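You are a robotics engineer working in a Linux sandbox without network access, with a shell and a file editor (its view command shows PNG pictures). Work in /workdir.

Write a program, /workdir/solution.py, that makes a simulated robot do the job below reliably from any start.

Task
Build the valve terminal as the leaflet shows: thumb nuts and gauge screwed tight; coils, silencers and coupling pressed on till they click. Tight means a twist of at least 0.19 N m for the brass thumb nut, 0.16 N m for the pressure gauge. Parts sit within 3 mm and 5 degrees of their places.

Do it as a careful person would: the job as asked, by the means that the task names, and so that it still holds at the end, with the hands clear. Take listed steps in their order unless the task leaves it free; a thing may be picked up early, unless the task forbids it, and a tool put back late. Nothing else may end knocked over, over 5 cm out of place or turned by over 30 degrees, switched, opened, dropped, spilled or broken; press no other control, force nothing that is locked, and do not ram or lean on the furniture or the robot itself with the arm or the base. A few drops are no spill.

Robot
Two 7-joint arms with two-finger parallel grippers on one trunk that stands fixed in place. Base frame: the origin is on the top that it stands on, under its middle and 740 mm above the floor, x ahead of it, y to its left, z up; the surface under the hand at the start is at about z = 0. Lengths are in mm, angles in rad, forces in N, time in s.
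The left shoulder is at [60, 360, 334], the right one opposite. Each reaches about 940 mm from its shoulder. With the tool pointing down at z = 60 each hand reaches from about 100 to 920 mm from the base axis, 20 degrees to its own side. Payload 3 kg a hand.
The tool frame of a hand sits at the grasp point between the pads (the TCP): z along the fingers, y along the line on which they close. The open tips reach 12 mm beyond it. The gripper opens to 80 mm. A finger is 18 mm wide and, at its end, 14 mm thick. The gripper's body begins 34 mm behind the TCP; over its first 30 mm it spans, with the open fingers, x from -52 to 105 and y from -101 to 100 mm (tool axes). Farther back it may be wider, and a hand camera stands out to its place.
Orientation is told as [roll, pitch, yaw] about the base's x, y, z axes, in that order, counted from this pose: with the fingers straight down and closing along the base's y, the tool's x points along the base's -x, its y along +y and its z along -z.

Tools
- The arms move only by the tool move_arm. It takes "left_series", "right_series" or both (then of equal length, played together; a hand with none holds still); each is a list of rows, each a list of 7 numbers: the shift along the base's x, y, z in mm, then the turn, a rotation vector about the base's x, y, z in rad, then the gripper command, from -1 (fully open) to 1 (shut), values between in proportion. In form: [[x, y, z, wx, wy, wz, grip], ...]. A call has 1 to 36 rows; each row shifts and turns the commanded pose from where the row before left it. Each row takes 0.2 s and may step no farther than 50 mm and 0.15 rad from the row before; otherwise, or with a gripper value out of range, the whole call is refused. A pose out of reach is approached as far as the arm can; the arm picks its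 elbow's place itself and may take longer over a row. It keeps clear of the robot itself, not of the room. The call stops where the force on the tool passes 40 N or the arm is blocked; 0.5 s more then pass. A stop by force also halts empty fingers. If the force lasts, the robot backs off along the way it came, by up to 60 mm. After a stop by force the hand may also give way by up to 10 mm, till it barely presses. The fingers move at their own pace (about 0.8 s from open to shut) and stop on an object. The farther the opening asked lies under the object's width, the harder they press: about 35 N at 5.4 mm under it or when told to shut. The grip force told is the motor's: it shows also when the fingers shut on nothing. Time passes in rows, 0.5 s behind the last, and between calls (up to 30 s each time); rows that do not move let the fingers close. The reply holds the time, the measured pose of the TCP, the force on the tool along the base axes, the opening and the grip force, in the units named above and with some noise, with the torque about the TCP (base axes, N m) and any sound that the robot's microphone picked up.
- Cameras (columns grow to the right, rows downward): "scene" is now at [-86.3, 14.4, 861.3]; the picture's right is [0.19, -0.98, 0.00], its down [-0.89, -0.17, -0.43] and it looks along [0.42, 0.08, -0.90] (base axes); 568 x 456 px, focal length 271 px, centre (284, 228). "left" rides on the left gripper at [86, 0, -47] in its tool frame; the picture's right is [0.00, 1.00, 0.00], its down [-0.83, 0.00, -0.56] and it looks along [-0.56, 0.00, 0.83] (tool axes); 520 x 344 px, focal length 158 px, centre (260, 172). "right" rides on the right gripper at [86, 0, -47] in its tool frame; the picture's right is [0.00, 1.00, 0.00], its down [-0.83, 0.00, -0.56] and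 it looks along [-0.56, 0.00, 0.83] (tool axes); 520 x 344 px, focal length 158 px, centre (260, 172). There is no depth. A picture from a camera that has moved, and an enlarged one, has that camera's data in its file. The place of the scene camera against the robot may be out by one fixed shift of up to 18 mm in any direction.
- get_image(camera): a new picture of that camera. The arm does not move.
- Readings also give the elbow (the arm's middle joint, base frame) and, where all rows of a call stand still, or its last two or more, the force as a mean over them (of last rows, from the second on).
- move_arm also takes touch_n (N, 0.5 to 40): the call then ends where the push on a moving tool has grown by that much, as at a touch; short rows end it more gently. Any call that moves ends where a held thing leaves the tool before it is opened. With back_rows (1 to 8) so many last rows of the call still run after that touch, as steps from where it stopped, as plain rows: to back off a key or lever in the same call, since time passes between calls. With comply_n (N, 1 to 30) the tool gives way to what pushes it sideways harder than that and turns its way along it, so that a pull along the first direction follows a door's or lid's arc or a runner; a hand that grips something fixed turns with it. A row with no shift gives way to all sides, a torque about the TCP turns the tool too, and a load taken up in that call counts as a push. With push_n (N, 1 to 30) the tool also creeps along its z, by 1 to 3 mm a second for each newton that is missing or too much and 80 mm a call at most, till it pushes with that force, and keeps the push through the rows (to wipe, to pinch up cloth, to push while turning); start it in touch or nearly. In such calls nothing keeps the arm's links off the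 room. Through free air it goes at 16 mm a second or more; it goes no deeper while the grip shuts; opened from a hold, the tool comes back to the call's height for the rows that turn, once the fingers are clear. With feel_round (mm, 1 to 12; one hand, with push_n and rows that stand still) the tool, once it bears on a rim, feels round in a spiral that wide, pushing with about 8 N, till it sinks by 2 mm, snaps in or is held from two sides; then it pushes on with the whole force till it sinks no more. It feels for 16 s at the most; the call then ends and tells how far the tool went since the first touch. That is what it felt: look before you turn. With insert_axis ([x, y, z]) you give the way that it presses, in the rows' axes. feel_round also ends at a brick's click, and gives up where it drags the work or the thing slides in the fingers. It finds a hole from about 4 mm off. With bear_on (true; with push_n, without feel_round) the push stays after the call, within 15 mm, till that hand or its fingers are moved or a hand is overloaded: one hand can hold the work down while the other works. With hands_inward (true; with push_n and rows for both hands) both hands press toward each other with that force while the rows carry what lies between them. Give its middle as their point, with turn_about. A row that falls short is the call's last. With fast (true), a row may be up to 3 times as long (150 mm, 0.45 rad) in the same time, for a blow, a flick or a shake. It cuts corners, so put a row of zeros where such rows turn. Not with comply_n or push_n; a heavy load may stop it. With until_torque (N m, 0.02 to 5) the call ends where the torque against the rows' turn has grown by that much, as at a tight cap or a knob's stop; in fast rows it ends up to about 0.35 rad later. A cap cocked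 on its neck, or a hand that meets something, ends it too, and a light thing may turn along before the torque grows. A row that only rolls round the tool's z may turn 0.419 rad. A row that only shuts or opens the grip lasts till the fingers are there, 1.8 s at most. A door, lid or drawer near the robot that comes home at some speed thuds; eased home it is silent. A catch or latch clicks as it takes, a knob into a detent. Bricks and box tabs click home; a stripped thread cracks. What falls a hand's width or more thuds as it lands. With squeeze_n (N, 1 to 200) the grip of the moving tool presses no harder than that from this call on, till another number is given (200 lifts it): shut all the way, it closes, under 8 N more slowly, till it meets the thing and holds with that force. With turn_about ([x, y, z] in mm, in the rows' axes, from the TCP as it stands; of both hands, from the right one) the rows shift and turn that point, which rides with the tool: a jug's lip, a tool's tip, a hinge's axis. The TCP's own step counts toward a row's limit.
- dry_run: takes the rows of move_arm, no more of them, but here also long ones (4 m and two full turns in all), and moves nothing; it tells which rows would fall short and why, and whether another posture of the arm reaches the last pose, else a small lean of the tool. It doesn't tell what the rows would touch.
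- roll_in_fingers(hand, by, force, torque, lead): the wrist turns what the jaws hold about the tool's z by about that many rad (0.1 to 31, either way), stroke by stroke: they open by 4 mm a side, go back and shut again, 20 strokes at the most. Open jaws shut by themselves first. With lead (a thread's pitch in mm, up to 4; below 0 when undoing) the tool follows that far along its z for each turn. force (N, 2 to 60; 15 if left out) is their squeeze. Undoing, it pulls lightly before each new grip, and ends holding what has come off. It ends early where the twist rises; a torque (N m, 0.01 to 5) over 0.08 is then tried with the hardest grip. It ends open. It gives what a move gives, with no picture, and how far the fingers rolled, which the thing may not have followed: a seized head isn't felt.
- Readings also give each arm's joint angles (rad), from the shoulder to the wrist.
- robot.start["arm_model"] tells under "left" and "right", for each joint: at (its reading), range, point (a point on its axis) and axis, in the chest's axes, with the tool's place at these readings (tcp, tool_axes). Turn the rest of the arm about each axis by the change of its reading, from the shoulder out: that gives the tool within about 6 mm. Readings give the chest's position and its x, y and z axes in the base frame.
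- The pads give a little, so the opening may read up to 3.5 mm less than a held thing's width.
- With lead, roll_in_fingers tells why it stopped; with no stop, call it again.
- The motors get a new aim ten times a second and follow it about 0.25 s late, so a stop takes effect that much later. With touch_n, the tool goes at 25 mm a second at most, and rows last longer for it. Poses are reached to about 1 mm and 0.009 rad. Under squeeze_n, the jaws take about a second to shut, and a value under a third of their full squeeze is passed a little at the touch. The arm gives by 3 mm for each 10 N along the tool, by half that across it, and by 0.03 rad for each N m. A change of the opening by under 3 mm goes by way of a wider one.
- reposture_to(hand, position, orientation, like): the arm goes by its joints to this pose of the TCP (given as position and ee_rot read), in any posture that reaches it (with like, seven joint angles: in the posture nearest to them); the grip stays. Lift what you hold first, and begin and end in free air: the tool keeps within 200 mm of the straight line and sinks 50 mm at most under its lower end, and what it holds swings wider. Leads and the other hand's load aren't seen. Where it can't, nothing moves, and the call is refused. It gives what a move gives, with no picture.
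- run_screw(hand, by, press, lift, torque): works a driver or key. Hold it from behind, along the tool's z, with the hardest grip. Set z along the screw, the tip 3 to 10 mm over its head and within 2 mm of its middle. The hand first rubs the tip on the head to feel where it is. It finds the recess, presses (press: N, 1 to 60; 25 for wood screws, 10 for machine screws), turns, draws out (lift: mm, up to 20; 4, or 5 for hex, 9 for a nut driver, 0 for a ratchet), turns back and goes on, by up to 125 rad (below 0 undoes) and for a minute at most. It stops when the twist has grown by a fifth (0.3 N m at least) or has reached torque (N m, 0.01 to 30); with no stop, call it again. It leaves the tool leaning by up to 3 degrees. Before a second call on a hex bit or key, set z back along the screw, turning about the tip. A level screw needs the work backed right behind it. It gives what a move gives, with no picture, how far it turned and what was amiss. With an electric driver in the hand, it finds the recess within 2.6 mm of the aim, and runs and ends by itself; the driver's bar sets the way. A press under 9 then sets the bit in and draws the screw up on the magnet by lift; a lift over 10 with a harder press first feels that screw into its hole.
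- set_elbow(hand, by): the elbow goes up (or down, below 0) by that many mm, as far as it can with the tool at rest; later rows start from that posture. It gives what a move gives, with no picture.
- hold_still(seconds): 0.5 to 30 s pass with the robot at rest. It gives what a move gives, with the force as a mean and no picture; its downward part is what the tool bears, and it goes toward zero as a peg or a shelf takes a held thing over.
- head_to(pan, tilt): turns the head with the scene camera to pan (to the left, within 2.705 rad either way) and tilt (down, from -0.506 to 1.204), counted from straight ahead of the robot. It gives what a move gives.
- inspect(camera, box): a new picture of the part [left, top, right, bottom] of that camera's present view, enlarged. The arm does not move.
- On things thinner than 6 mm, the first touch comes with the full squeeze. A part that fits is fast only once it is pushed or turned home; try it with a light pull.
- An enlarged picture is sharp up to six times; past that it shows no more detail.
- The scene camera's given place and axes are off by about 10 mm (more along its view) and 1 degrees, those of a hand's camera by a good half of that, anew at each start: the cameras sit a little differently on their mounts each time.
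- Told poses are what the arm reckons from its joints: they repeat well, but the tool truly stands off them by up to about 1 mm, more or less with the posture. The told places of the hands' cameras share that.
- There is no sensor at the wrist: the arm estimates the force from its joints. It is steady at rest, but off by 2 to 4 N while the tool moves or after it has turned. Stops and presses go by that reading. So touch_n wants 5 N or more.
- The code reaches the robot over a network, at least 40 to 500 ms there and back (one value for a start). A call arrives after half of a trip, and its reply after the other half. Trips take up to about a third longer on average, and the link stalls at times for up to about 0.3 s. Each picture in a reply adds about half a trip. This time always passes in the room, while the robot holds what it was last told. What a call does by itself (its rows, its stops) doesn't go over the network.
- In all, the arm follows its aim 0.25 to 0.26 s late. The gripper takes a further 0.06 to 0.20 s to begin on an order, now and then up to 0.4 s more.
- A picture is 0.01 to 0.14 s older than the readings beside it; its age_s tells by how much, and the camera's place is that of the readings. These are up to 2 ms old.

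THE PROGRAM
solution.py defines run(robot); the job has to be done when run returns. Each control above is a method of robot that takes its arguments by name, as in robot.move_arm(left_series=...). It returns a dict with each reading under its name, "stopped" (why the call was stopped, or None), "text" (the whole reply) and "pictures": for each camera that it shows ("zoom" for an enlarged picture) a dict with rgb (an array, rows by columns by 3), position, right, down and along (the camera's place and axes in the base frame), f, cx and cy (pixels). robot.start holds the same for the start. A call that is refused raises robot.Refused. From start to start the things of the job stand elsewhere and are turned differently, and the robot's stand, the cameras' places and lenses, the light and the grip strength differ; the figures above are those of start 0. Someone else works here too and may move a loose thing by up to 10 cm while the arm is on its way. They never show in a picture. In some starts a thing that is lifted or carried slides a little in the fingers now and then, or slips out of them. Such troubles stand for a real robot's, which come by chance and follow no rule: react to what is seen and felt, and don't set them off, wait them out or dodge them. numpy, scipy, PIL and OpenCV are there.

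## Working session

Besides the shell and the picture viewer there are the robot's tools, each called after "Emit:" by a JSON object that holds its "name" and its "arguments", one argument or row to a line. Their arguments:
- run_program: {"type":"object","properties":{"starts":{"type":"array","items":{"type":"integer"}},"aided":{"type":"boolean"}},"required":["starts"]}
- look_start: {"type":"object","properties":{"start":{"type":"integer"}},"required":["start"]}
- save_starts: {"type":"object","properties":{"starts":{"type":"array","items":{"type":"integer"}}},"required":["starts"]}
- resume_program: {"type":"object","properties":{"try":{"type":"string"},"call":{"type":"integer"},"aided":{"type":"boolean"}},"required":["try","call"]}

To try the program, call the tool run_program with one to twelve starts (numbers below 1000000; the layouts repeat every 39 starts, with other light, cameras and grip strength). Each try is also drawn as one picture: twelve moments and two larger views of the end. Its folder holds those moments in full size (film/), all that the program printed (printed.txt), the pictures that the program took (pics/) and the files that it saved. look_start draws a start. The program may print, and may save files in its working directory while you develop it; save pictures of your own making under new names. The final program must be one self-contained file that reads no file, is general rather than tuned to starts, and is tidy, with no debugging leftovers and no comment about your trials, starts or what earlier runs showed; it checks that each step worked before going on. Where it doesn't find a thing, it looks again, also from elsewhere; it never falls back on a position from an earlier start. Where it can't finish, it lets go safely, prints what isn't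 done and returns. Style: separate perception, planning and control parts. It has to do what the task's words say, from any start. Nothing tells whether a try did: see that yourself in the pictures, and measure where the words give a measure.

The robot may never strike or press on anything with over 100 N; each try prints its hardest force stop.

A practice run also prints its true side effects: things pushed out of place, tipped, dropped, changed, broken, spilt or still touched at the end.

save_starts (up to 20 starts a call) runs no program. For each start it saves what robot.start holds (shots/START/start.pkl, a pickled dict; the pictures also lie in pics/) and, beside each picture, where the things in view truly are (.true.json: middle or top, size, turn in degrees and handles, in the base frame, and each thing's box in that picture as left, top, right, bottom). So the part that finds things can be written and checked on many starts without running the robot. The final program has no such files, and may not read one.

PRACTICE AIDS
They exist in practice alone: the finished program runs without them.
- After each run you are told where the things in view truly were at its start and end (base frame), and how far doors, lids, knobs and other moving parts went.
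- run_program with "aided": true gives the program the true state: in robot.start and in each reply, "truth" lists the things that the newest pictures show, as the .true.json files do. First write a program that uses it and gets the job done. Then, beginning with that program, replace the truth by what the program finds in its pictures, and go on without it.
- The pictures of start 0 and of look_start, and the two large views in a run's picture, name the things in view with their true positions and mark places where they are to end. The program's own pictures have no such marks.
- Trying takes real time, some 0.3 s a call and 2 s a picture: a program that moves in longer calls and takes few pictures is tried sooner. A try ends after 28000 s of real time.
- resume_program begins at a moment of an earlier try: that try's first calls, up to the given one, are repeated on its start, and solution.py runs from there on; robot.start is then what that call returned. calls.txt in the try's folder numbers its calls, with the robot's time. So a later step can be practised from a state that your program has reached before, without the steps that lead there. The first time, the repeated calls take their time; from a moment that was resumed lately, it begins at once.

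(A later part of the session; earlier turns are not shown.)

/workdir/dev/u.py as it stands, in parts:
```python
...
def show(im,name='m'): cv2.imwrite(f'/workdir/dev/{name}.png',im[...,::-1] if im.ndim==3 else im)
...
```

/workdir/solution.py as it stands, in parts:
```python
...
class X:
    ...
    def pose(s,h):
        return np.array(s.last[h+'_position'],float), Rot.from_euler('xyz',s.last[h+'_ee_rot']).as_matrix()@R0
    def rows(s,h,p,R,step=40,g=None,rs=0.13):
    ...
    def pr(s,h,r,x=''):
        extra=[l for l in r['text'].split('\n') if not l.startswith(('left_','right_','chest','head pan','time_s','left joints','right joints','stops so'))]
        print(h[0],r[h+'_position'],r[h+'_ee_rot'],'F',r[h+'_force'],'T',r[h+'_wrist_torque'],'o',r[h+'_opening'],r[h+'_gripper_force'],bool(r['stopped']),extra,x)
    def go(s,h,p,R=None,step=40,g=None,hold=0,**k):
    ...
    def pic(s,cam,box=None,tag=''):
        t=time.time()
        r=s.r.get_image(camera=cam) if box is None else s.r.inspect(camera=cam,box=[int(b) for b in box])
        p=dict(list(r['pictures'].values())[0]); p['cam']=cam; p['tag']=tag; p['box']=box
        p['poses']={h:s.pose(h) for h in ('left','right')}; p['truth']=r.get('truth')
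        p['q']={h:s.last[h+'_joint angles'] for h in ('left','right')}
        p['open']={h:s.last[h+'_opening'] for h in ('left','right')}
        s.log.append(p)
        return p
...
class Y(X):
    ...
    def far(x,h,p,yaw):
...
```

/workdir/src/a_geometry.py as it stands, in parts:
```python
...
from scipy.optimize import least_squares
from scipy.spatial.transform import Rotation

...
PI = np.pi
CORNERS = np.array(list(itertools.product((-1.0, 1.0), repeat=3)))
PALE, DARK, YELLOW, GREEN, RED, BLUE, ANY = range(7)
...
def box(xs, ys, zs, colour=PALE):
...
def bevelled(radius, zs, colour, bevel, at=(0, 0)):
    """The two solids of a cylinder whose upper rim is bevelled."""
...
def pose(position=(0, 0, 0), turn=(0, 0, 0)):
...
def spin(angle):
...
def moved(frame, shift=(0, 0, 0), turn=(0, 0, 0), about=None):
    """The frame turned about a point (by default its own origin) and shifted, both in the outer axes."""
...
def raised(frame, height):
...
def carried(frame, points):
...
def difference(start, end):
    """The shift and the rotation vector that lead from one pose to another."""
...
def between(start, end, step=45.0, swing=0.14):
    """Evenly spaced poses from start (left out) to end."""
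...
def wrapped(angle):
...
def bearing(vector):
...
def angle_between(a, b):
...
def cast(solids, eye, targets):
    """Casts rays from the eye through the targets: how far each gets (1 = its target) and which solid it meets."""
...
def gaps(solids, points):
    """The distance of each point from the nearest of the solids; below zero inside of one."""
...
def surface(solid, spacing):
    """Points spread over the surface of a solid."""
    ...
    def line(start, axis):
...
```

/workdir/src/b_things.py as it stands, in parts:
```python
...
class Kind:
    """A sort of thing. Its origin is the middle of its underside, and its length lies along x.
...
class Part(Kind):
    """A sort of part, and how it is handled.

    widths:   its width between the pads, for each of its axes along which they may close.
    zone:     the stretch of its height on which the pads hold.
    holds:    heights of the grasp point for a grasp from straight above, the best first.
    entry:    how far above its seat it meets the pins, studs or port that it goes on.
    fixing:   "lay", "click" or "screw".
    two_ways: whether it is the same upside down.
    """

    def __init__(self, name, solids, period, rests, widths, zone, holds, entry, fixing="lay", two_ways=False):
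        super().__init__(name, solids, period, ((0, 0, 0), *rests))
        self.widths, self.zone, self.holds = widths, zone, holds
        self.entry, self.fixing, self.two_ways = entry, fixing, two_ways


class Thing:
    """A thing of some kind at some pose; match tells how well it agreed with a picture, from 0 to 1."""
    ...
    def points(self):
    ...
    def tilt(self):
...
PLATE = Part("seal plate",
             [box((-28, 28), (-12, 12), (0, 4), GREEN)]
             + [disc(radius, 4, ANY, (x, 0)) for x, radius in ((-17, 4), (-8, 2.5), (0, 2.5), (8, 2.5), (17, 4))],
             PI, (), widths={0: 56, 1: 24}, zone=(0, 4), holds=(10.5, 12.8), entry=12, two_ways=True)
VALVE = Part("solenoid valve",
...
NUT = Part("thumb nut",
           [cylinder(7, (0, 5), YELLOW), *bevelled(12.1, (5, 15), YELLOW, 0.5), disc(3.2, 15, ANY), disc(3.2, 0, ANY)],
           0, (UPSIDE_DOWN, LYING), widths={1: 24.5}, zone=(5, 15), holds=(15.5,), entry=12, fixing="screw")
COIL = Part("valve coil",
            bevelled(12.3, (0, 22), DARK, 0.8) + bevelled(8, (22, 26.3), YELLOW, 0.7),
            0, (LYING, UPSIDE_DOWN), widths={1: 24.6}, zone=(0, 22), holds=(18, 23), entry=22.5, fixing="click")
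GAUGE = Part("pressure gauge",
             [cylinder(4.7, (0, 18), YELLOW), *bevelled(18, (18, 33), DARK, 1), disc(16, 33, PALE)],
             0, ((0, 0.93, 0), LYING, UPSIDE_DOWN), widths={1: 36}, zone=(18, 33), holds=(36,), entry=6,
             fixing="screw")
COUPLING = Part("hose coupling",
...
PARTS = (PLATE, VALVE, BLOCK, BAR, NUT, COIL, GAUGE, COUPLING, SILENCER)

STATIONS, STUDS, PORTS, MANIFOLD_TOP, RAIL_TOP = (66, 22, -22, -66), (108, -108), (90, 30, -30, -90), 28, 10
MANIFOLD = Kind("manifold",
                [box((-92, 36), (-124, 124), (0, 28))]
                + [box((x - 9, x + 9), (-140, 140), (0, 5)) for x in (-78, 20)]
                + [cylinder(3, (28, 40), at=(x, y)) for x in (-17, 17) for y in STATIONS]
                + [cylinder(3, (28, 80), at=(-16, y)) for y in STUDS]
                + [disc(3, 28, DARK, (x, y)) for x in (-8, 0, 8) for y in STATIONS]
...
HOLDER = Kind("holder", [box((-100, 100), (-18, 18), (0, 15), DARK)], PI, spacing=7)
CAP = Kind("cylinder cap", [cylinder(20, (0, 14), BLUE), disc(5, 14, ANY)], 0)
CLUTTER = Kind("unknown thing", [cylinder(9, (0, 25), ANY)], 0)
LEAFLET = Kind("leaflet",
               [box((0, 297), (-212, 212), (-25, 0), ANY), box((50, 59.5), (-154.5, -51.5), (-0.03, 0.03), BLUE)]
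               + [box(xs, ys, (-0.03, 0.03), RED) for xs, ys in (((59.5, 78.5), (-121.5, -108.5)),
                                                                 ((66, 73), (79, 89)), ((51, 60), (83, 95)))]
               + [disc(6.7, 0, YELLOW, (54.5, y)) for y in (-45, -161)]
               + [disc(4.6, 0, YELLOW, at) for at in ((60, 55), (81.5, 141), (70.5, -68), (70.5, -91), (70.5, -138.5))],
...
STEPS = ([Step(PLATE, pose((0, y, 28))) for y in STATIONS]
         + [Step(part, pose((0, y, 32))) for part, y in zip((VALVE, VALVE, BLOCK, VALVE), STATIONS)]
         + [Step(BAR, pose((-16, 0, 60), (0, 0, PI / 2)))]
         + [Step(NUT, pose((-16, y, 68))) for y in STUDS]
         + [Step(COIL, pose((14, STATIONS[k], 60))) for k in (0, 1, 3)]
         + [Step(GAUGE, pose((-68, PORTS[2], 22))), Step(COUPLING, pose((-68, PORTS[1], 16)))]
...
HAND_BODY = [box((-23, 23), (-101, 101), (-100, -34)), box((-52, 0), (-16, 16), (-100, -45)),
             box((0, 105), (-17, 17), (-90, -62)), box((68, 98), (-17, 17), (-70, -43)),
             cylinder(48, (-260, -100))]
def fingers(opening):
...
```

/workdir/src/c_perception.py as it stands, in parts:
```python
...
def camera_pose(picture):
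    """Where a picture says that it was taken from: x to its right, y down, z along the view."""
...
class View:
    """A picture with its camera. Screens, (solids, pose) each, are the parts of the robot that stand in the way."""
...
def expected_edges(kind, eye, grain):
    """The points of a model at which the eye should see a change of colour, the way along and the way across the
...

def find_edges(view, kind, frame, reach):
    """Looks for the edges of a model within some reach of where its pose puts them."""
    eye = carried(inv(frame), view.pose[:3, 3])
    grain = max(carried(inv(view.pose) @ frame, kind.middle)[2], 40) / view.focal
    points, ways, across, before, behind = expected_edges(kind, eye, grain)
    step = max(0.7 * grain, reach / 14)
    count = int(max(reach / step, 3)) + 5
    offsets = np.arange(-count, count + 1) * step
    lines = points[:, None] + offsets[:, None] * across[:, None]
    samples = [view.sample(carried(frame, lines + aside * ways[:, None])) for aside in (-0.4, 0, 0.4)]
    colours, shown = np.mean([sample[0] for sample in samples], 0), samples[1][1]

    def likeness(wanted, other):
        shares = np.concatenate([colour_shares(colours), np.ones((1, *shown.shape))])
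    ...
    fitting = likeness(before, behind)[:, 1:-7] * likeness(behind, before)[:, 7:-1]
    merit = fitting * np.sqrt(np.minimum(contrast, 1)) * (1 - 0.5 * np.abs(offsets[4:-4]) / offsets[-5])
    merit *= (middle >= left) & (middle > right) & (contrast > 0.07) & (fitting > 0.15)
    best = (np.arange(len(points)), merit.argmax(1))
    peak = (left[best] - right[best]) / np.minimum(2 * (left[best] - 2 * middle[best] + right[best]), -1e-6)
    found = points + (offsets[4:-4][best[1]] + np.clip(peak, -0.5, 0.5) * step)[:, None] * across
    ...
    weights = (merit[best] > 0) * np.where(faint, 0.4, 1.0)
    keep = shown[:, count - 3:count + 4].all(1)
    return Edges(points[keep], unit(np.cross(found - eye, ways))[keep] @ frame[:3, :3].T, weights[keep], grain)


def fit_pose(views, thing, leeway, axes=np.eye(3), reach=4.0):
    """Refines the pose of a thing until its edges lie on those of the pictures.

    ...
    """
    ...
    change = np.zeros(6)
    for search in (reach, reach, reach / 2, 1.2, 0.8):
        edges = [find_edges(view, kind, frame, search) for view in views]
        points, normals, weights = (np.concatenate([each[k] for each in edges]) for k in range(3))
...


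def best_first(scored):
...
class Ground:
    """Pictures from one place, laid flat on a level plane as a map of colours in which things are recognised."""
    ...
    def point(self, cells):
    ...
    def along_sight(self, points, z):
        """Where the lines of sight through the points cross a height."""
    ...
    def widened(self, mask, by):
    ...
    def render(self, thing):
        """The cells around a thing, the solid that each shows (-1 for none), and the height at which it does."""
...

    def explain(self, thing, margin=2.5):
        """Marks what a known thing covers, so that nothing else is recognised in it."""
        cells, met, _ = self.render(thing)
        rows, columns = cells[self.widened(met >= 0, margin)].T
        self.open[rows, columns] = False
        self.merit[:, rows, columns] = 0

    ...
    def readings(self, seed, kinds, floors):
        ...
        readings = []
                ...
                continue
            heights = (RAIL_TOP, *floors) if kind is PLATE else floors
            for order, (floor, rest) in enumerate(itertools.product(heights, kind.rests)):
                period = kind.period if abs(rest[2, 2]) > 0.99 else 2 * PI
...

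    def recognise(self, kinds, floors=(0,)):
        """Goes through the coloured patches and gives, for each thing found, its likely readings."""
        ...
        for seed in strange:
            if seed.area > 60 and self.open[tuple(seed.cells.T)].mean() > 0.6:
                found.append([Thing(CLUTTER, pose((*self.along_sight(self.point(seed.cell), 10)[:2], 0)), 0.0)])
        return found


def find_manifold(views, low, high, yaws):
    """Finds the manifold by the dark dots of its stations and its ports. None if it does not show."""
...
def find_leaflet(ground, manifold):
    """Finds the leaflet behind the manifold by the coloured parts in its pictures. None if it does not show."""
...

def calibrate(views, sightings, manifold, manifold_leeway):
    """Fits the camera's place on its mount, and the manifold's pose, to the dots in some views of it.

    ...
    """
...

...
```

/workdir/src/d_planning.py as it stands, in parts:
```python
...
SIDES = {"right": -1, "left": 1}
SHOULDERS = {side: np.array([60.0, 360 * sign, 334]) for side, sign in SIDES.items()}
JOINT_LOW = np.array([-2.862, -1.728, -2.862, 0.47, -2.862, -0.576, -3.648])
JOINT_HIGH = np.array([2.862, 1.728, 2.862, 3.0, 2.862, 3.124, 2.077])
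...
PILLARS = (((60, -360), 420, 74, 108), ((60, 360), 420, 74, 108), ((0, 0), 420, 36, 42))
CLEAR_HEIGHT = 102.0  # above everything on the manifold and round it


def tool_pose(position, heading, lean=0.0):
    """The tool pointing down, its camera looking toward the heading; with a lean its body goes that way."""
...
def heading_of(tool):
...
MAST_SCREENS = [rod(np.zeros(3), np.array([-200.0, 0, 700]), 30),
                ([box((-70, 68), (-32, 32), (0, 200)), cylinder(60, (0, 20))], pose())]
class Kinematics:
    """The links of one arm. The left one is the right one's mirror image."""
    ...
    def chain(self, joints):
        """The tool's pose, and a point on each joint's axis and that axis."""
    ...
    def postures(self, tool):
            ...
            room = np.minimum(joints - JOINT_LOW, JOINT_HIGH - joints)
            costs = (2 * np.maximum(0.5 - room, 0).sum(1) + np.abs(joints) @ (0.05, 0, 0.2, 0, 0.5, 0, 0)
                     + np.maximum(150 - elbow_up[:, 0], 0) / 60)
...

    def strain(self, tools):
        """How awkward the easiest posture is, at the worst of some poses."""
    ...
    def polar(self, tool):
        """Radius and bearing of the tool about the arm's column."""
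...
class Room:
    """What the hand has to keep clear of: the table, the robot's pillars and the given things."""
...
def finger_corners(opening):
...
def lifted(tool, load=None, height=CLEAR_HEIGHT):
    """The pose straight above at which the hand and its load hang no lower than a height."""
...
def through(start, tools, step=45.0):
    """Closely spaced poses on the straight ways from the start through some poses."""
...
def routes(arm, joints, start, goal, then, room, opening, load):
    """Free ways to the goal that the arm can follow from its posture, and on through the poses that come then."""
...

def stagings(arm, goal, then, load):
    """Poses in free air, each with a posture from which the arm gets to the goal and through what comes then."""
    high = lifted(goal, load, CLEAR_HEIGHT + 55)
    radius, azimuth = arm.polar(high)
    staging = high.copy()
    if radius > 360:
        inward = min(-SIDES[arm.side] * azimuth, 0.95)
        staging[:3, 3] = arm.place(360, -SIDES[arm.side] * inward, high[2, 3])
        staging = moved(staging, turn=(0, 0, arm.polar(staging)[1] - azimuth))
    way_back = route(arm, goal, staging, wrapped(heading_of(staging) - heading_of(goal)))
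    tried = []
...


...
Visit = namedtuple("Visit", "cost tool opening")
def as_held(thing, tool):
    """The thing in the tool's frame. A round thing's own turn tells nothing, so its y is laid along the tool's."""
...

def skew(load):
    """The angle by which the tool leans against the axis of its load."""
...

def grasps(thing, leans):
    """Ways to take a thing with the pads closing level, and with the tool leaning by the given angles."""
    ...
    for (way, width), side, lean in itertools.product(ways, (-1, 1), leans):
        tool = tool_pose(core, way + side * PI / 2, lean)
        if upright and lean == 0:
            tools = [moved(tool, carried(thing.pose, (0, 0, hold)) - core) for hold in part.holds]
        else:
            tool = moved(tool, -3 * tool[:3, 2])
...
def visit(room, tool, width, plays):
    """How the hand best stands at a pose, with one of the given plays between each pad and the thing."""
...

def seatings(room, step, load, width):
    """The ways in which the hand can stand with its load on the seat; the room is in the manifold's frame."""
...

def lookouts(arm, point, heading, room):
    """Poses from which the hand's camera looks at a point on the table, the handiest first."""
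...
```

View /workdir/dev/m.png

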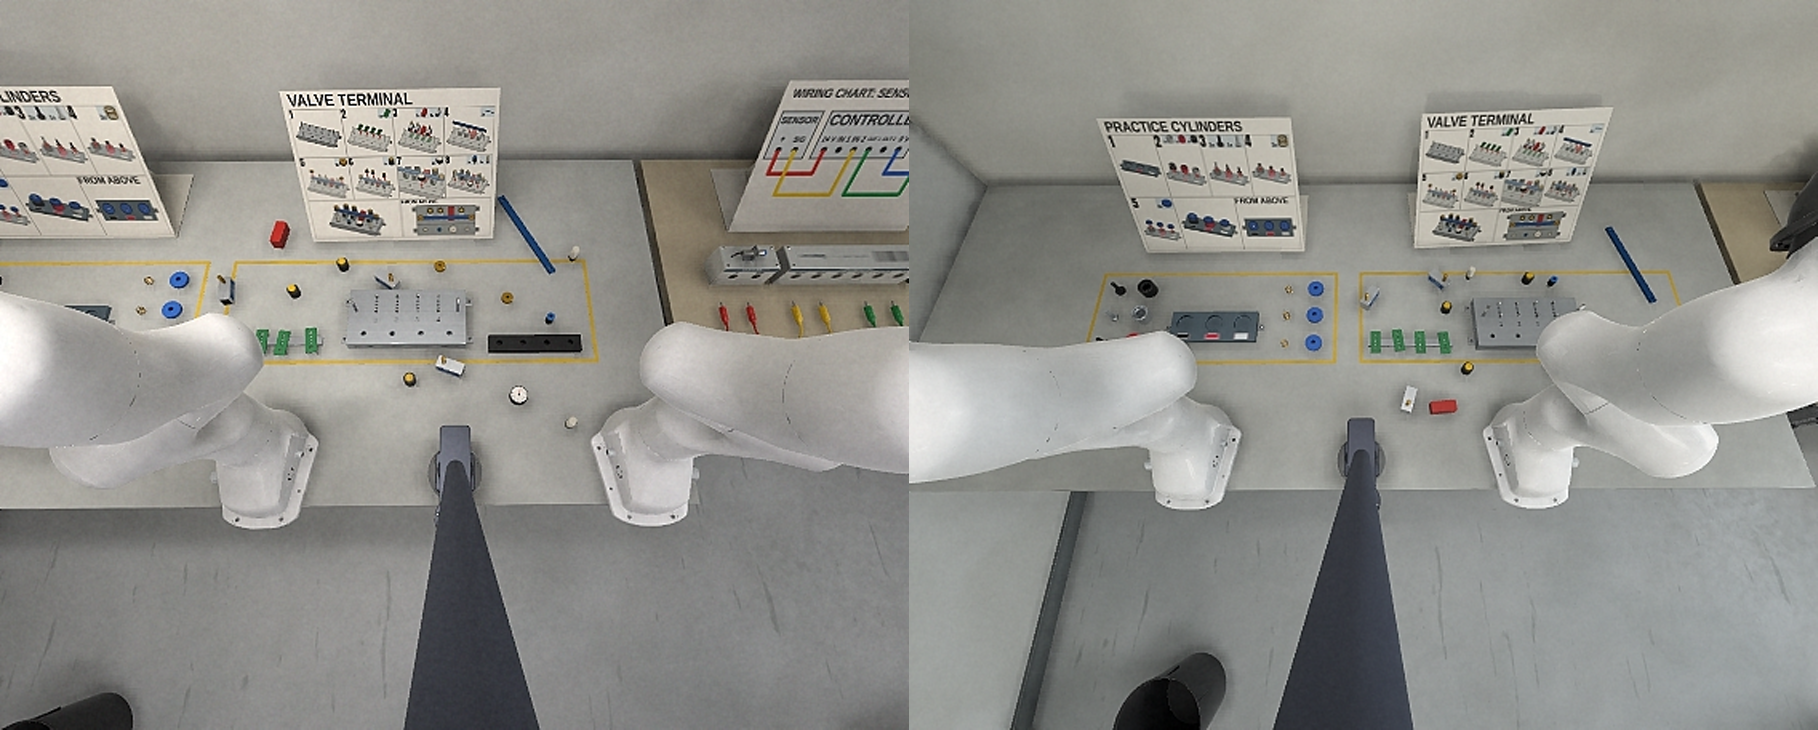

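```bash
cd /workdir/src && python - <<'E'
import re
def sub(f,a,b,n=1):
    s=open(f).read(); assert s.count(a)>=1,(f,a); open(f,'w').write(s.replace(a,b) if n==0 else s.replace(a,b,n))
f='b_things.py'
sub(f,'''    entry:    how far above its seat it meets the pins, studs or port that it goes on.
    fixing:   "lay", "click" or "screw".
    two_ways: whether it is the same upside down.
    """

    def __init__(self, name, solids, period, rests, widths, zone, holds, entry, fixing="lay", two_ways=False):
        super().__init__(name, solids, period, ((0, 0, 0), *rests))
        self.widths, self.zone, self.holds = widths, zone, holds
        self.entry, self.fixing, self.two_ways = entry, fixing, two_ways
''','''    entry:    how far above its seat it meets the pins, studs or port that it goes on.
    clicks:   whether it is pressed on till it clicks.
    thread:   how far it is screwed down; 0 if it has no thread.
    """

    def __init__(self, name, solids, period, rests, widths, zone, holds, entry, clicks=False, thread=0):
        super().__init__(name, solids, period, ((0, 0, 0), *rests))
        self.widths, self.zone, self.holds = widths, zone, holds
        self.entry, self.clicks, self.thread = entry, clicks, thread
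''')
sub(f,', two_ways=True','',0)
sub(f,'fixing="click"','clicks=True',0)
sub(f,'entry=12, fixing="screw"','entry=12, thread=6')
sub(f,'''entry=6,
             fixing="screw"''','entry=6, thread=2')
sub(f,'*bevelled(12.1, (5, 15), YELLOW, 0.5)','*bevelled(12.35, (5, 15), YELLOW, 0.6)')
sub(f,'''CLUTTER = Kind(''','''RAIL = Kind("rail under a plate", [box((-14, 14), (-38, 38), (0, RAIL_TOP))], PI)
SURROUNDINGS = Kind("wall and boards of the neighbouring benches",
                    [box((420, 421), (-900, 900), (0, 600)), box((170, 420), (545, 1100), (0, 275)),
                     box((170, 420), (-1200, -650), (0, 275))], 2 * PI, spacing=20)
CLUTTER = Kind(''')
sub(f,'''STATIONS, STUDS, PORTS,''','''WORK_AREA = box((-400, 380), (-560, 555), (0, 60))  # in the manifold's frame
STATIONS, STUDS, PORTS,''')

f='c_perception.py'
sub(f,'''def find_edges(view, kind, frame, reach):
    """Looks for the edges of a model within some reach of where its pose puts them."""''','''def hidden(points, eye, things):
    """Which of the points lie behind one of the things."""
    behind = np.zeros(len(points), bool)
    for thing in things:
        back = inv(thing.pose)
        behind |= cast(thing.kind.solids, carried(back, eye), carried(back, points))[0] < 0.99
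    return behind


def find_edges(view, kind, frame, reach, others=()):
    """Looks for the edges of a model within some reach of where its pose puts them. Other things may hide some."""''')
sub(f,'''    points, ways, across, before, behind = expected_edges(kind, eye, grain)
''','''    points, ways, across, before, behind = expected_edges(kind, eye, min(grain, 0.6))
''')
sub(f,'''    keep = shown[:, count - 3:count + 4].all(1)
''','''    keep = shown[:, count - 3:count + 4].all(1) & ~hidden(carried(frame, points), view.pose[:3, 3], others)
''')
sub(f,'def fit_pose(views, thing, leeway, axes=np.eye(3), reach=4.0):','def fit_pose(views, thing, leeway, others=(), axes=np.eye(3), reach=4.0):')
sub(f,'find_edges(view, kind, frame, search) for','find_edges(view, kind, frame, search, others) for')
sub(f,'''    def explain(self, thing, margin=2.5):
        """Marks what a known thing covers, so that nothing else is recognised in it."""
        cells, met, _ = self.render(thing)
        rows, columns = cells[self.widened(met >= 0, margin)].T
''','''    def shows(self, points):
        """Which of the points lie in what the pictures show."""
        cells = np.round((self.along_sight(points, self.height)[:, :2] - self.low) / self.CELL).astype(int)
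        inside = np.clip(cells, 0, np.array(self.shape) - 1)
        return self.shown[tuple(inside.T)] & (cells == inside).all(1)

    def explain(self, thing, margin=2.5):
        """Marks what a known thing covers, so that nothing else is recognised in it but on the manifold's metal."""
        cells, met, _ = self.render(thing)
        covered = (met >= 0) & ((thing.kind is not MANIFOLD) | (thing.kind.colours[met] != PALE))
        rows, columns = cells[self.widened(covered, margin)].T
''')
sub(f,'''            if seed.area > 60 and self.open[tuple(seed.cells.T)].mean() > 0.6:
''','''            shadow = seed.colour == DARK and np.median(self.brightness[tuple(seed.cells.T)]) > np.log(0.47)
            if seed.area > 60 and self.open[tuple(seed.cells.T)].mean() > 0.6 and not shadow:
''')
s=open(f).read().rstrip()+'''


ON_LEVEL = (5, 5, 0.1, 0.002, 0.002, 0.2)  # the leeway of a thing that rests on a known level
ANYHOW = (8, 8, 8, 0.25, 0.25, 0.25)


def best_fit(views, readings, others):
    """Of some readings of a thing, the one whose edges agree best with the views, refined."""
    fits = [fit_pose(views, reading, ON_LEVEL, others) for reading in readings[:5]]
    return best_first([(fit.match + 0.7 * reading.match + 0.08 * (fit.tilt() < 0.3), fit)
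                       for fit, reading in zip(fits, readings)])[0][1]


def fit_load(views, tool, load):
    """Where a held thing sits in the tool's frame, given where it was last known to."""
    expected = Thing(load.kind, tool @ load.pose)
    firm = fit_pose(views, expected, (0.12, 0.12, 0.04, 0.001, 0.002, 0.004), axes=tool[:3, :3], reach=1.5)
    tries = [(firm.match + 0.12, firm)]
    for along, deeper in ((0, 0), (0, 6), (-5, 3), (5, 3)) if firm.match < 0.75 else ():
        guess = Thing(load.kind, moved(expected.pose, tool[:3, :3] @ (along, 0, deeper)))
        slid = fit_pose(views, guess, (4, 0.12, 4, 0.001, 0.15, 0.004), axes=tool[:3, :3], reach=5.0)
        tries.append((slid.match, slid))
    best = best_first(tries)[0][1]
    return Thing(load.kind, inv(tool) @ best.pose, best.match)


class Bench:
    """What is known of the bench: the manifold, the parts seated on it, and all that lies or stands round it."""

    def __init__(self, frames):
        self.frames = frames  # the manifold's pose as each arm has measured it, the nearer arm's first
        self.frame = next(iter(frames.values()))
        self.fixed, self.keep_out = [Thing(MANIFOLD, self.frame)], [Thing(SURROUNDINGS, self.frame)]
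        self.seated, self.loose = [], []
        area = surface(WORK_AREA, 25)
        self.spots = carried(self.frame, area[area[:, 2] == 0])
        self.seen = np.zeros(len(self.spots), bool)

    def things(self):
        return self.fixed + self.keep_out + self.seated + self.loose

    def seat(self, step, side):
        return self.frames[side] @ step.seat

    def built(self):
        return self.fixed + self.seated

    def in_view(self, ground, points):
        return ground.shows(points) & ~hidden(points, ground.eye, self.built())

    def take_stock(self, views, points, close=False):
        """Renews what is known round the points. In close views each part is checked and measured by its edges.

        Gives the things that were found there.
        """
        ground = Ground(views, points.min(0), points.max(0))
        for thing in self.built():
            ground.explain(thing, 8 if thing.kind is LEAFLET else 3.5)

        def shown(thing):
            return self.in_view(ground, thing.points()[::5]).mean()

        found = []
        for readings in ground.recognise((*PARTS, HOLDER, CAP), self.floors):
            thing = readings[0]
            if close and thing.kind in PARTS:
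                thing = best_fit(views, readings, self.built())
                if thing.match < 0.5:
                    continue
            if shown(thing) > 0.6 and gaps([WORK_AREA], carried(inv(self.frame), [thing.middle * (1, 1, 0)]))[0] <= 0:
                found.append(thing)
        self.loose = found + [thing for thing in self.loose if shown(thing) < 0.9 and not any(
            other.kind is thing.kind and norm(other.middle - thing.middle) < 20 for other in found)]
        self.seen |= self.in_view(ground, self.spots) & self.in_view(ground, self.spots + (0, 0, 40))
        for thing in found:
            rail = Thing(RAIL, moved(self.frame, (thing.middle - self.frame[:3, 3]) * (1, 1, 0)))
            if thing.kind is PLATE and abs(thing.pose[2, 3] - RAIL_TOP) < 1 and all(
                    norm(rail.middle - other.middle) > 15 for other in self.keep_out):
                self.keep_out.append(rail)
        return found

    def floors(self, kind, point):
        """The heights of the levels on which a thing near a point may rest."""
        floors = [RAIL_TOP, 0] if kind is PLATE else [0]
        for thing in self.fixed[:1] + [thing for thing in self.seated if thing.kind.period]:
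            body = thing.kind.solids[0]
            top = carried(thing.pose, body.middle + body.half)[2]
            if gaps([body], carried(inv(thing.pose), [(*point[:2], top)]))[0] < 15 + top / 2:
                floors.append(round(top))
        return list(dict.fromkeys(floors))


'''
open(f,'w').write(s)
sub(f,'''            heights = (RAIL_TOP, *floors) if kind is PLATE else floors
''','''            heights = floors(kind, self.along_sight(self.point(seed.cell), 20))
''')
sub(f,'def recognise(self, kinds, floors=(0,)):','def recognise(self, kinds, floors):')

f='d_planning.py'
s=open(f).read()
a=s.index('def seatings('); b=s.index('def lookouts(')
s=s[:a]+'''def seatings(room, seat, grasp):
    """The ways in which the hand can stand with its load on the seat, or on the beginning of its thread."""
    part, slant = grasp.load.kind, skew(grasp.load)
    if slant > (1.1 if part.clicks or part.thread else 0.3):
        return []
    room = room.near(seat[:3, 3], 300, above=MANIFOLD_TOP + 1 if slant < 0.3 else -1.0)
    return [visit(room, raised(seat, part.thread) @ spin(angle) @ inv(grasp.load.pose), grasp.width, (4, 2.5))
            for angle in np.arange(0, 2 * PI - 0.01, part.period or PI / 8)]


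def restings(grasp, rest):
    """Poses of the tool, over the origin, in which it sets its load down in a way of resting, or all but does."""
    load, hand = grasp.load, np.vstack([Room.HAND_POINTS, finger_corners(grasp.width)])
    for twist in (0, PI)[:1 if load.kind.period > PI else 2]:
        exact = rest @ spin(twist) @ inv(load.pose)
        lean = np.arctan2(exact[2, 0], -exact[2, 2])
        if abs(exact[2, 1]) > 0.1:
            continue
        for short in (0, 0.07, 0.14, 0.21):
            tool = exact @ pose(turn=(0, np.sign(lean) * short, 0))
            tool = raised(tool, 0.3 - carried(tool, load.points())[:, 2].min())
            lift = max(1 - carried(tool, hand)[:, 2].min(), 3 - carried(tool, Room.HAND_POINTS)[:, 2].min(), 0)
            if lift < 3:
                yield moved(tool, (*-carried(tool, load.middle)[:2], lift))
                break


'''+s[b:].rstrip()+'''


def calibration_poses(arm, manifold):
    """Poses that differ in place, height and heading, and in which the hand's camera sees the manifold."""
    radius, azimuth = arm.polar(manifold)
    middle = arm.place(np.clip(radius, 350, 640), azimuth, 0)
    return [tool_pose(middle + carried(spin(azimuth), offset), azimuth + turn)
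            for offset, turn in (((0, 70, 210), -0.3), ((20, 50, 130), -0.9), ((-10, 0, 125), 0),
                                 ((20, -50, 130), 0.9), ((0, -70, 210), 0.3))]


def parking_pose(side):
    return tool_pose((150, 810 * SIDES[side], 320), 1.37 * SIDES[side])


# A way to take up a thing: with which arm, in which grasp, and how the hand stands for it.
Plan = namedtuple("Plan", "cost side thing grasp pick")


class Planner:
    """Chooses how things are taken and left. It shuns the poses at which something has gone wrong before."""

    LEANS = (0.3, -0.3, 0.6, -0.52, 0.78, 0.88, 0.98)
    DETOUR = 9.0  # the cost of setting a thing down and taking it anew

    def __init__(self, bench):
        self.bench, self.setbacks = bench, []
        self.arms = {side: Kinematics(side) for side in bench.frames}

    def room(self, without=None):
        return Room([thing for thing in self.bench.things() if thing is not without])

    def easiest(self, side, visits):
        """The visit that suits an arm best, with the arm's strain in its cost."""
        best = Visit(np.inf, None, None)
        for each in sorted(visits, key=lambda each: each.cost):
            if each.cost >= best.cost:
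                break
            offsets = [difference(tool, each.tool) for other, tool in self.setbacks if other == side]
            repeats = sum(norm(shift) < 20 and norm(turn) < 0.45 for shift, turn in offsets)
            cost = each.cost + self.arms[side].strain([each.tool]) + 2 * repeats ** 2
            if cost < best.cost:
                best = each._replace(cost=cost)
        return best

    def seating(self, side, step, grasp):
        return self.easiest(side, seatings(self.room(), self.bench.seat(step, side), grasp))

    def clearings(self, side):
        """Free places on the table that suit both this arm and the one nearest to the manifold, the best first."""
        spots = self.bench.spots[self.bench.seen]
        others = np.vstack([self.room().points[::3], self.bench.spots[~self.bench.seen]])
        costs = np.maximum(110 - KDTree(others[:, :2]).query(spots[:, :2])[0], 0) / 12
        for each in (side, next(iter(self.arms))):
            costs += np.maximum(np.abs(norm(spots[:, :2] - SHOULDERS[each][:2], axis=1) - 480) - 100, 0) / 50
        costs += np.maximum(170 - spots[:, 0], 0) / 10
        chosen = []
        for spot in spots[np.argsort(costs)[:150]]:
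            if all(norm(spot - other) > 60 for other in chosen):
                chosen.append(spot)
        return chosen[:4]

    def resting(self, side, grasp):
        """How the hand best sets its load down in a free place, as nearly upright as it can."""
        room, visits = self.room(), []
        for spot in self.clearings(side):
            near = room.near(spot, 300)
            for rest in grasp.load.kind.rests:
                for tool, angle in itertools.product(restings(grasp, rest), np.arange(8) * PI / 4):
                    each = visit(near, pose(spot, (0, 0, angle)) @ tool, grasp.width, (8,))
                    visits.append(each._replace(cost=each.cost + 6 * angle_between(rest[:3, 2], (0, 0, 1))))
        return self.easiest(side, visits)

    def picks(self, things, leans, busy):
        """The ways to take up one of the things, the cheapest first. Changing from the busy arm costs something."""
        plans = []
        for thing in things:
            room = self.room(without=thing).near(thing.middle, 320)
            for grasp in grasps(thing, leans):
                pick = visit(room, grasp.tool, grasp.width, (9, 5, 2.5))
                cost = 3 * (1 - thing.match) + abs(grasp.load.pose[2, 3] - thing.kind.holds[0]) / 4 * (leans == (0,))
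                plans += [Plan(cost + self.easiest(side, [pick]).cost + 1.5 * (side != busy), side, thing, grasp, pick)
                          for side in self.arms]
        return sorted(plans, key=lambda plan: plan.cost)

    def plan(self, step, things, busy):
        """The best way to take up one of the things: to seat it, else to set it down better. None if there is none."""
        best, endings = Plan(np.inf, *[None] * 4), {}
        for leans in ((0,), self.LEANS):
            for plan in self.picks(things, leans, busy):
                if plan.cost >= best.cost:
                    break
                key = (plan.side, plan.thing.kind, *np.round(plan.grasp.load.pose.ravel(), 1))
                if key not in endings:
                    cost = self.seating(plan.side, step, plan.grasp).cost if plan.thing.kind is step.part else np.inf
                    endings[key] = cost if cost < np.inf else self.DETOUR + self.resting(plan.side, plan.grasp).cost
                cost = plan.cost + endings[key] + 3 * skew(plan.grasp.load)
                if cost < best.cost:
                    best = plan._replace(cost=cost)
            if best.cost < self.DETOUR:
                break
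        return best if best.thing else None


'''
open(f,'w').write(s)
sub(f,'''        tool = tool_pose(core, way + side * PI / 2, lean)
        if upright and lean == 0:
''','''        tool = tool_pose(core, way + side * PI / 2, lean)
        if upright and lean == 0:
            tool = tool @ pose((max(part.size[0] / 2 - 92, 0), 0, 0))  # the camera is to see a long part's end
''')
sub(f,"(0.05, 0, 0.2, 0, 0.5, 0, 0)","(0.05, 0, 0.2, 0, 0.5, 0, 0.1)")
sub('a_geometry.py','from scipy.spatial.transform','from scipy.spatial import KDTree\nfrom scipy.spatial.transform')
E
cat > e_control.py <<'E'
# ======================================================================================================================
# Control
# ======================================================================================================================

class Mishap(Exception):
    """Something did not go as it was meant to."""


class Camera:
    """One of the robot's cameras. Its correction leads from the pose that it tells to its true one."""

    def __init__(self, robot, name):
        picture = robot.start["pictures"][name]
        self.robot, self.name, self.correction = robot, name, np.eye(4)
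        self.focal, self.centre = picture["f"], np.array([picture["cx"], picture["cy"]])
        self.size = np.array(np.shape(picture["rgb"])[1::-1])

    def views(self, told, points, zoom, screens):
        """Pictures, enlarged about so many times or more, that together show the points."""
        local = carried(inv(told @ self.correction), points)
        pixels = np.clip(self.centre + self.focal * local[:, :2] / np.maximum(local[:, 2:], 1), 0, self.size)
        low, span = pixels.min(0), np.ptp(pixels, axis=0)
        counts = np.maximum(np.ceil(span * zoom / self.size), 1).astype(int)
        half = self.size * np.clip(np.max((span / counts + 4) / self.size), 1 / 6, 1) / 2
        views = []
        for index in np.ndindex(*counts):
            middle = np.clip(low + (np.array(index) + 0.5) * span / counts, half, self.size - half)
            reply = self.robot.inspect(camera=self.name, box=[round(x) for x in (*(middle - half), *(middle + half))])
            views.append(View(reply["pictures"]["zoom"], self.correction, screens))
        return views


class Arm:
    """One arm with its gripper and its camera."""

    def __init__(self, robot, side):
        self.robot, self.side, self.links, self.camera = robot, side, Kinematics(side), Camera(robot, side)
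        self.read(robot.start)
        self.mount = inv(self.tool) @ camera_pose(robot.start["pictures"][side])
        self.asked, self.grasp = 80.0, None

    @property
    def load(self):
        return self.grasp.load if self.grasp else None

    def read(self, reply):
        turn = Rotation.from_euler("xyz", reply[self.side + "_ee_rot"]).as_rotvec()
        self.tool = pose(reply[self.side + "_position"], turn) @ tool_pose((0, 0, 0), 0)
        self.joints, self.opening = np.array(reply[self.side + "_joint angles"]), reply[self.side + "_opening"]
        return reply

    def look(self, points, zoom=1.0):
        screens = [(fingers(self.opening) + HAND_BODY[:1], self.tool)]
        return self.camera.views(self.tool @ self.mount, points, zoom, screens)

    def rows(self, tools):
        return [[*map(float, np.concatenate(difference(a, b))), float(1 - self.asked / 40)]
                for a, b in zip([self.tool, *tools], tools)]

    def play(self, rows, **options):
        return self.read(self.robot.move_arm(**{self.side + "_series": rows}, **options))

    def follow(self, tools, **options):
        """Goes through closely spaced poses."""
        while tools:
            chunk = (between(self.tool, tools[0], 49, 0.149) + tools[1:])
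            chunk, tools = chunk[:36], chunk[36:]
            reply = self.play(self.rows(chunk), **options)
            shift, turn = difference(self.tool, chunk[-1])
            if reply["stopped"] or norm(shift) > 8 or norm(turn) > 0.06:
                raise Mishap(f"the {self.side} arm stopped short: {reply['stopped'] or 'out of reach'}")

    def move(self, goal):
        self.follow(between(self.tool, goal, 30))

    def settle(self, goal):
        """Goes to a pose as exactly as the arm can."""
        for _ in range(3):
            shift, turn = difference(self.tool, goal)
            if norm(shift) < 0.25 and norm(turn) < 0.0025:
                break
            self.follow(between(self.tool, goal, 25) + [goal])

    def lower(self, goal):
        """Goes to a pose slowly, stopping at a touch."""
        self.follow(between(self.tool, goal, 4), touch_n=8)

    def rise(self, height=CLEAR_HEIGHT):
        goal = lifted(self.tool, self.load, height)
        if goal[2, 3] > self.tool[2, 3] + 3:
            self.move(goal)

    def grip(self, opening):
        self.asked = min(opening, 80.0)
        self.play(self.rows([self.tool]))

    def holds(self):
        return self.grasp is not None and -3.5 < self.opening - self.grasp.width < 2.5

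    def take(self, grasp):
        self.grip(0)
        self.grasp = grasp
        if not self.holds():
            raise Mishap(f"the fingers closed to {self.opening} mm instead of {grasp.width} mm")

    def release(self, opening):
        self.grasp = None
        self.grip(opening)

    def press(self, force, seconds, **options):
        """Presses straight down with a force, creeping on till it meets something. Tells whether it clicked."""
        rows = self.rows([self.tool] * min(int(seconds / 0.2) + 1, 36))
        text = self.play(rows, push_n=force, insert_axis=[0, 0, -1], **options)["text"]
        return any(line.startswith("heard") and ("snap" in line or "click" in line) for line in text.splitlines())

    def roll_range(self):
        """How far the last joint can turn the downward tool about the vertical, either way."""
        way = self.links.chain(self.joints)[2][6, 2]
        return sorted(np.sign(way) * (np.array([JOINT_LOW[6] + 0.2, JOINT_HIGH[6] - 0.2]) - self.joints[6]))

    def roll(self, angle, sink=0.0, pace=0.4, **options):
        """Turns the tool about the vertical. Gives how far it turned, and whether it was stopped."""
        count, before = int(abs(angle) / pace) + 1, heading_of(self.tool)
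        turn = -self.tool[:3, 2] * angle / count
        reply = self.play([[0, 0, float(-sink / count), *map(float, turn), float(1 - self.asked / 40)]] * count,
                          **options)
        return angle / 2 + wrapped(heading_of(self.tool) - before - angle / 2), bool(reply["stopped"])

    def reaches(self, tools):
        samples = [tools[k] for k in np.unique(np.linspace(0, len(tools) - 1, 36).round().astype(int))]
        try:
            return "every row is in reach" in self.robot.dry_run(**{self.side + "_series": self.rows(samples)})["text"]
        except self.robot.Refused:
            return False

    def swing(self, goal, room, then=()):
        """Goes to a pose by a free way, if there is one from the present posture."""
        ways = routes(self.links, self.joints, self.tool, goal, then, room, max(self.opening, self.asked), self.load)
        for tools in itertools.islice(ways, 4):
            if self.reaches(tools + through(goal, then)):
                self.follow(tools)
                return True
        return False

    def reposture(self, tool, joints):
        angles = Rotation.from_matrix((tool @ tool_pose((0, 0, 0), 0))[:3, :3]).as_euler("xyz")
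        try:
            reply = self.robot.reposture_to(hand=self.side, position=tool[:3, 3].tolist(), orientation=angles.tolist(),
                                            like=joints.tolist())
        except self.robot.Refused:
            return False
        if self.read(reply)["stopped"]:
            raise Mishap(f"the {self.side} arm stopped short: {reply['stopped']}")
        return True

    def travel(self, goal, room, then=()):
        """Goes to a pose in free air, in a posture from which the arm gets on through the poses that come then."""
        self.rise()
        if self.swing(goal, room, then):
            return
        for staging, joints in itertools.islice(stagings(self.links, goal, then, self.load), 4):
            if norm(self.tool[:3, 3] - staging[:3, 3]) > 10:
                self.swing(staging_pose(self.links, self.tool, self.load), room)
                self.rise(STAGING_HEIGHT)
            if self.reposture(staging, joints) and self.swing(goal, room, then):
                return
        raise Mishap(f"the {self.side} arm finds no way to {goal[:3, 3].round()}")


E
cat > f_job.py <<'E'
# ======================================================================================================================
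# The job
# ======================================================================================================================

def around(point, reach, height=0.0):
    """The corners of a box on the table round a point."""
    return np.array([*point[:2], height / 2]) + CORNERS * (reach, reach, height / 2)


class Job:
    """Works through the leaflet's steps with one arm at a time, while the other waits at the side."""

    ATTEMPTS = 12

    def __init__(self, robot):
        self.robot, self.scene = robot, Camera(robot, "scene")
        self.arms = {side: Arm(robot, side) for side in SIDES}
        self.arm = self.bench = self.planner = None
        self.aim = self.last_seen = None

    # Getting to know the bench ----------------------------------------------------------------------------------------

    def overview(self, pan, points):
        self.robot.head_to(pan=pan, tilt=1.2)
        told = camera_pose(self.robot.get_image(camera="scene")["pictures"]["scene"])
        screens = MAST_SCREENS + [each for arm in self.arms.values() for each in arm.links.screens(arm.joints)]
        return self.scene.views(told, points, 4.2, screens)

    def sight_manifold(self):
        """Finds the manifold with the scene camera. Gives it, the head's pan and the views."""
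        region = np.array([350, 0, 0]) + CORNERS * (270, 700, 0)
        for pan, yaws in ((0, 3), (0.5, 105), (-0.5, 105)):
            views = self.overview(pan, region)
            manifold = find_manifold(views, region.min(0), region.max(0), 0.03 * np.arange(-yaws, yaws + 1))
            if manifold and manifold.match > 0.5:
                return manifold, pan, views
        raise Mishap("the manifold was not found")

    def calibrate_hand(self, arm, manifold):
        """Finds how a hand's camera sits on its mount. Gives the manifold's pose as that arm measures it, or None."""
        room = Room([Thing(SURROUNDINGS, manifold), usual_leaflet(manifold)])
        top = carried(manifold, MANIFOLD.solids[0].middle + CORNERS * (80, 125, 14))
        views, sightings = [], []
        for tool in calibration_poses(arm.links, manifold):
            if arm.swing(tool, room):
                view, = arm.look(top)
                yaws = bearing(manifold[:3, 0]) + 0.03 * np.arange(-1, 2)
                sighting = find_manifold([view], top.min(0) - 30, top.max(0) + 30, yaws)
                if sighting and norm(sighting.pose[:3, 3] - manifold[:3, 3]) < 45:
                    views.append(view)
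                    sightings.append(sighting.pose)
        arm.travel(parking_pose(arm.side), room)
        if len(views) < 3:
            return None
        arm.camera.correction, measured, agreeing = calibrate(views, sightings, manifold, 30)
        return measured if agreeing > 1.5 else None

    def prepare(self):
        """Parks the arms, calibrates the cameras on the manifold, and takes stock of the bench."""
        for arm in self.arms.values():
            arm.rise(308)
            arm.travel(parking_pose(arm.side), Room([]))
        sighting, self.pan, views = self.sight_manifold()
        frames = {}
        for arm in sorted(self.arms.values(), key=lambda arm: arm.links.polar(sighting.pose)[0]):
            frame = self.calibrate_hand(arm, next(iter(frames.values()), sighting.pose))
            if frame is not None:
                frames[arm.side] = frame
        if not frames:
            raise Mishap("neither hand's camera made out the manifold")
        self.bench = Bench(frames)
        self.planner = Planner(self.bench)
        self.scene.correction = calibrate(views, [sighting.pose] * len(views), self.bench.frame, 0.01)[0]
        views = self.overview(self.pan, self.bench.spots)
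        behind = around(carried(self.bench.frame, (280, 0, 0)), 280)
        leaflet = find_leaflet(Ground(views, behind.min(0), behind.max(0)), self.bench.frame)
        self.bench.fixed.append(leaflet or usual_leaflet(self.bench.frame))
        self.bench.take_stock(views, self.bench.spots)

    def use(self, side):
        """Makes one arm, or none, the working one, after parking the one that has worked so far."""
        if self.arm and self.arm.side != side:
            self.arm.travel(parking_pose(self.arm.side), self.planner.room())
        self.arm = self.arms.get(side)

    def look_over(self, point, heading=0.0):
        """Takes stock round a point with a hand's camera."""
        room, busy = self.planner.room(), self.arm and self.arm.side
        options = [(cost + (side != busy), side, tool) for side, links in self.planner.arms.items()
                   for cost, tool in itertools.islice(lookouts(links, point * (1, 1, 0), heading, room), 2)]
        self.bench.seen |= norm(self.bench.spots[:, :2] - point[:2], axis=1) < 40
        for _, side, tool in sorted(options, key=lambda option: option[0]):
            self.use(side)
            self.arm.asked = 80.0
            try:
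                self.arm.travel(tool, room)
            except Mishap as mishap:
                print(f"looking about: {mishap}")
                continue
            self.bench.take_stock(self.arm.look(around(point, 200, 50), 1.9), around(point, 240))
            return

    def search(self):
        """Looks about ever more widely, pausing after each look."""
        yield
        if self.last_seen is not None:
            for heading in (PI / 2, -PI / 2):
                self.look_over(self.last_seen, heading)
                yield
            self.use(None)
            self.bench.seen[:] = False
            self.bench.take_stock(self.overview(self.pan, self.bench.spots), self.bench.spots)
            yield
        for heading in (0.0, PI):
            while (spot := blind_spot(self.bench.spots[~self.bench.seen], self.bench.frame)) is not None:
                self.look_over(spot, heading)
                yield
            self.bench.seen[:] = heading > 0

    # Taking a part ----------------------------------------------------------------------------------------------------

    def choose(self, step, things):
        """A plan for one of the things that the step can use, else for one that is in the way of these."""
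        busy = self.arm and self.arm.side
        wanted = [thing for thing in things if thing.kind is step.part]
        in_the_way = [thing for thing in things if thing.kind in PARTS and thing not in wanted and any(
            gaps(each.kind.solids, carried(inv(each.pose), thing.points())).min() < 35 for each in wanted)]
        return self.planner.plan(step, wanted, busy) or self.planner.plan(step, in_the_way, busy)

    def go_above(self, plan):
        self.use(plan.side)
        self.aim, self.last_seen, self.arm.asked = plan.pick.tool, plan.thing.middle, min(plan.pick.opening, 80.0)
        self.arm.travel(lifted(plan.pick.tool, plan.grasp.load), self.planner.room(), then=[plan.pick.tool])

    def approach(self, step):
        """Brings a hand over a part for the step. Gives a plan made from a close look at it, and that look."""
        for _ in self.search():
            for _ in range(4):
                plan = self.choose(step, self.bench.loose)
                if not plan:
                    break
                self.go_above(plan)
                views = self.arm.look(np.vstack([around(plan.thing.middle, 65, 30), plan.thing.points()]))
                found = self.bench.take_stock(views, around(plan.thing.middle, 170), close=True)
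                plan = self.choose(step, [thing for thing in found if norm(thing.middle - plan.thing.middle) < 35])
                if plan and plan.side == self.arm.side:
                    if norm(difference(self.arm.tool, plan.pick.tool)[1]) > 0.15:
                        self.go_above(plan)
                    return plan, views
        raise LookupError(f"no {step.part.name} was found that the hands can take")

    def fetch(self, step):
        """Takes up a part for the step, after a last look from just above it."""
        plan, views = self.approach(step)
        arm, thing = self.arm, plan.thing
        arm.move(raised(plan.pick.tool, arm.tool[2, 3] - plan.pick.tool[2, 3]))
        hover = lifted(plan.pick.tool, height=thing.points()[:, 2].max() + 8)
        arm.move(hover)
        close = arm.look(carried(thing.pose, thing.kind.middle + CORNERS * (thing.kind.size / 2 + 10)))
        latest = fit_pose(close, thing, ON_LEVEL, self.bench.built())
        if latest.match < 0.4 or norm(latest.middle - thing.middle) > 3:
            raise Mishap(f"the {thing.kind.name} is not where it was seen")
        change = fit_pose(views + close, latest, ON_LEVEL, self.bench.built(), reach=1.5).pose @ inv(thing.pose)
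        if not thing.kind.period and thing.tilt() < 0.3:
            change = pose(carried(change, thing.middle) - thing.middle)
        arm.settle(change @ hover)
        arm.lower(change @ plan.pick.tool)
        arm.take(plan.grasp._replace(load=squared(as_held(Thing(thing.kind, change @ thing.pose), arm.tool))))
        self.bench.loose.remove(thing)
        arm.follow(between(arm.tool, raised(arm.tool, 12), 6) + between(raised(arm.tool, 12), lifted(arm.tool, arm.load), 30))

    # Putting it on ----------------------------------------------------------------------------------------------------

    def check_load(self):
        """Looks how the part sits in the fingers."""
        arm, kind = self.arm, self.arm.load.kind
        if not arm.holds():
            raise Mishap(f"the {kind.name} has left the fingers")
        corners = carried(arm.load.pose, kind.middle + CORNERS * (kind.size / 2 + 8))
        load = fit_load(arm.look(carried(arm.tool, corners)), arm.tool, arm.load)
        if load.match > 0.3:
            arm.grasp = arm.grasp._replace(load=load)

    def carry(self, choose_place, above):
        """Carries the part to just above a place, looking at it on the way and choosing anew if it has slid."""
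        arm = self.arm
        for _ in range(3):
            place, load = choose_place(), arm.load
            if place.tool is None:
                return None
            self.aim = place.tool
            arm.travel(lifted(raised(place.tool, above), load), self.planner.room(), then=[place.tool])
            arm.move(raised(place.tool, above + 12))
            self.check_load()
            shift, turn = difference(load.pose, arm.load.pose)
            if norm(shift) < 2 and norm(turn) < 0.05:
                place = place._replace(tool=place.tool @ load.pose @ inv(arm.load.pose))
                arm.settle(raised(place.tool, above))
                return place
        raise Mishap(f"the {arm.load.kind.name} keeps sliding in the fingers")

    def set_down(self):
        """Sets the part down in a free place, from which it is easier to take."""
        arm = self.arm
        place = self.carry(lambda: self.planner.resting(arm.side, arm.grasp), 5)
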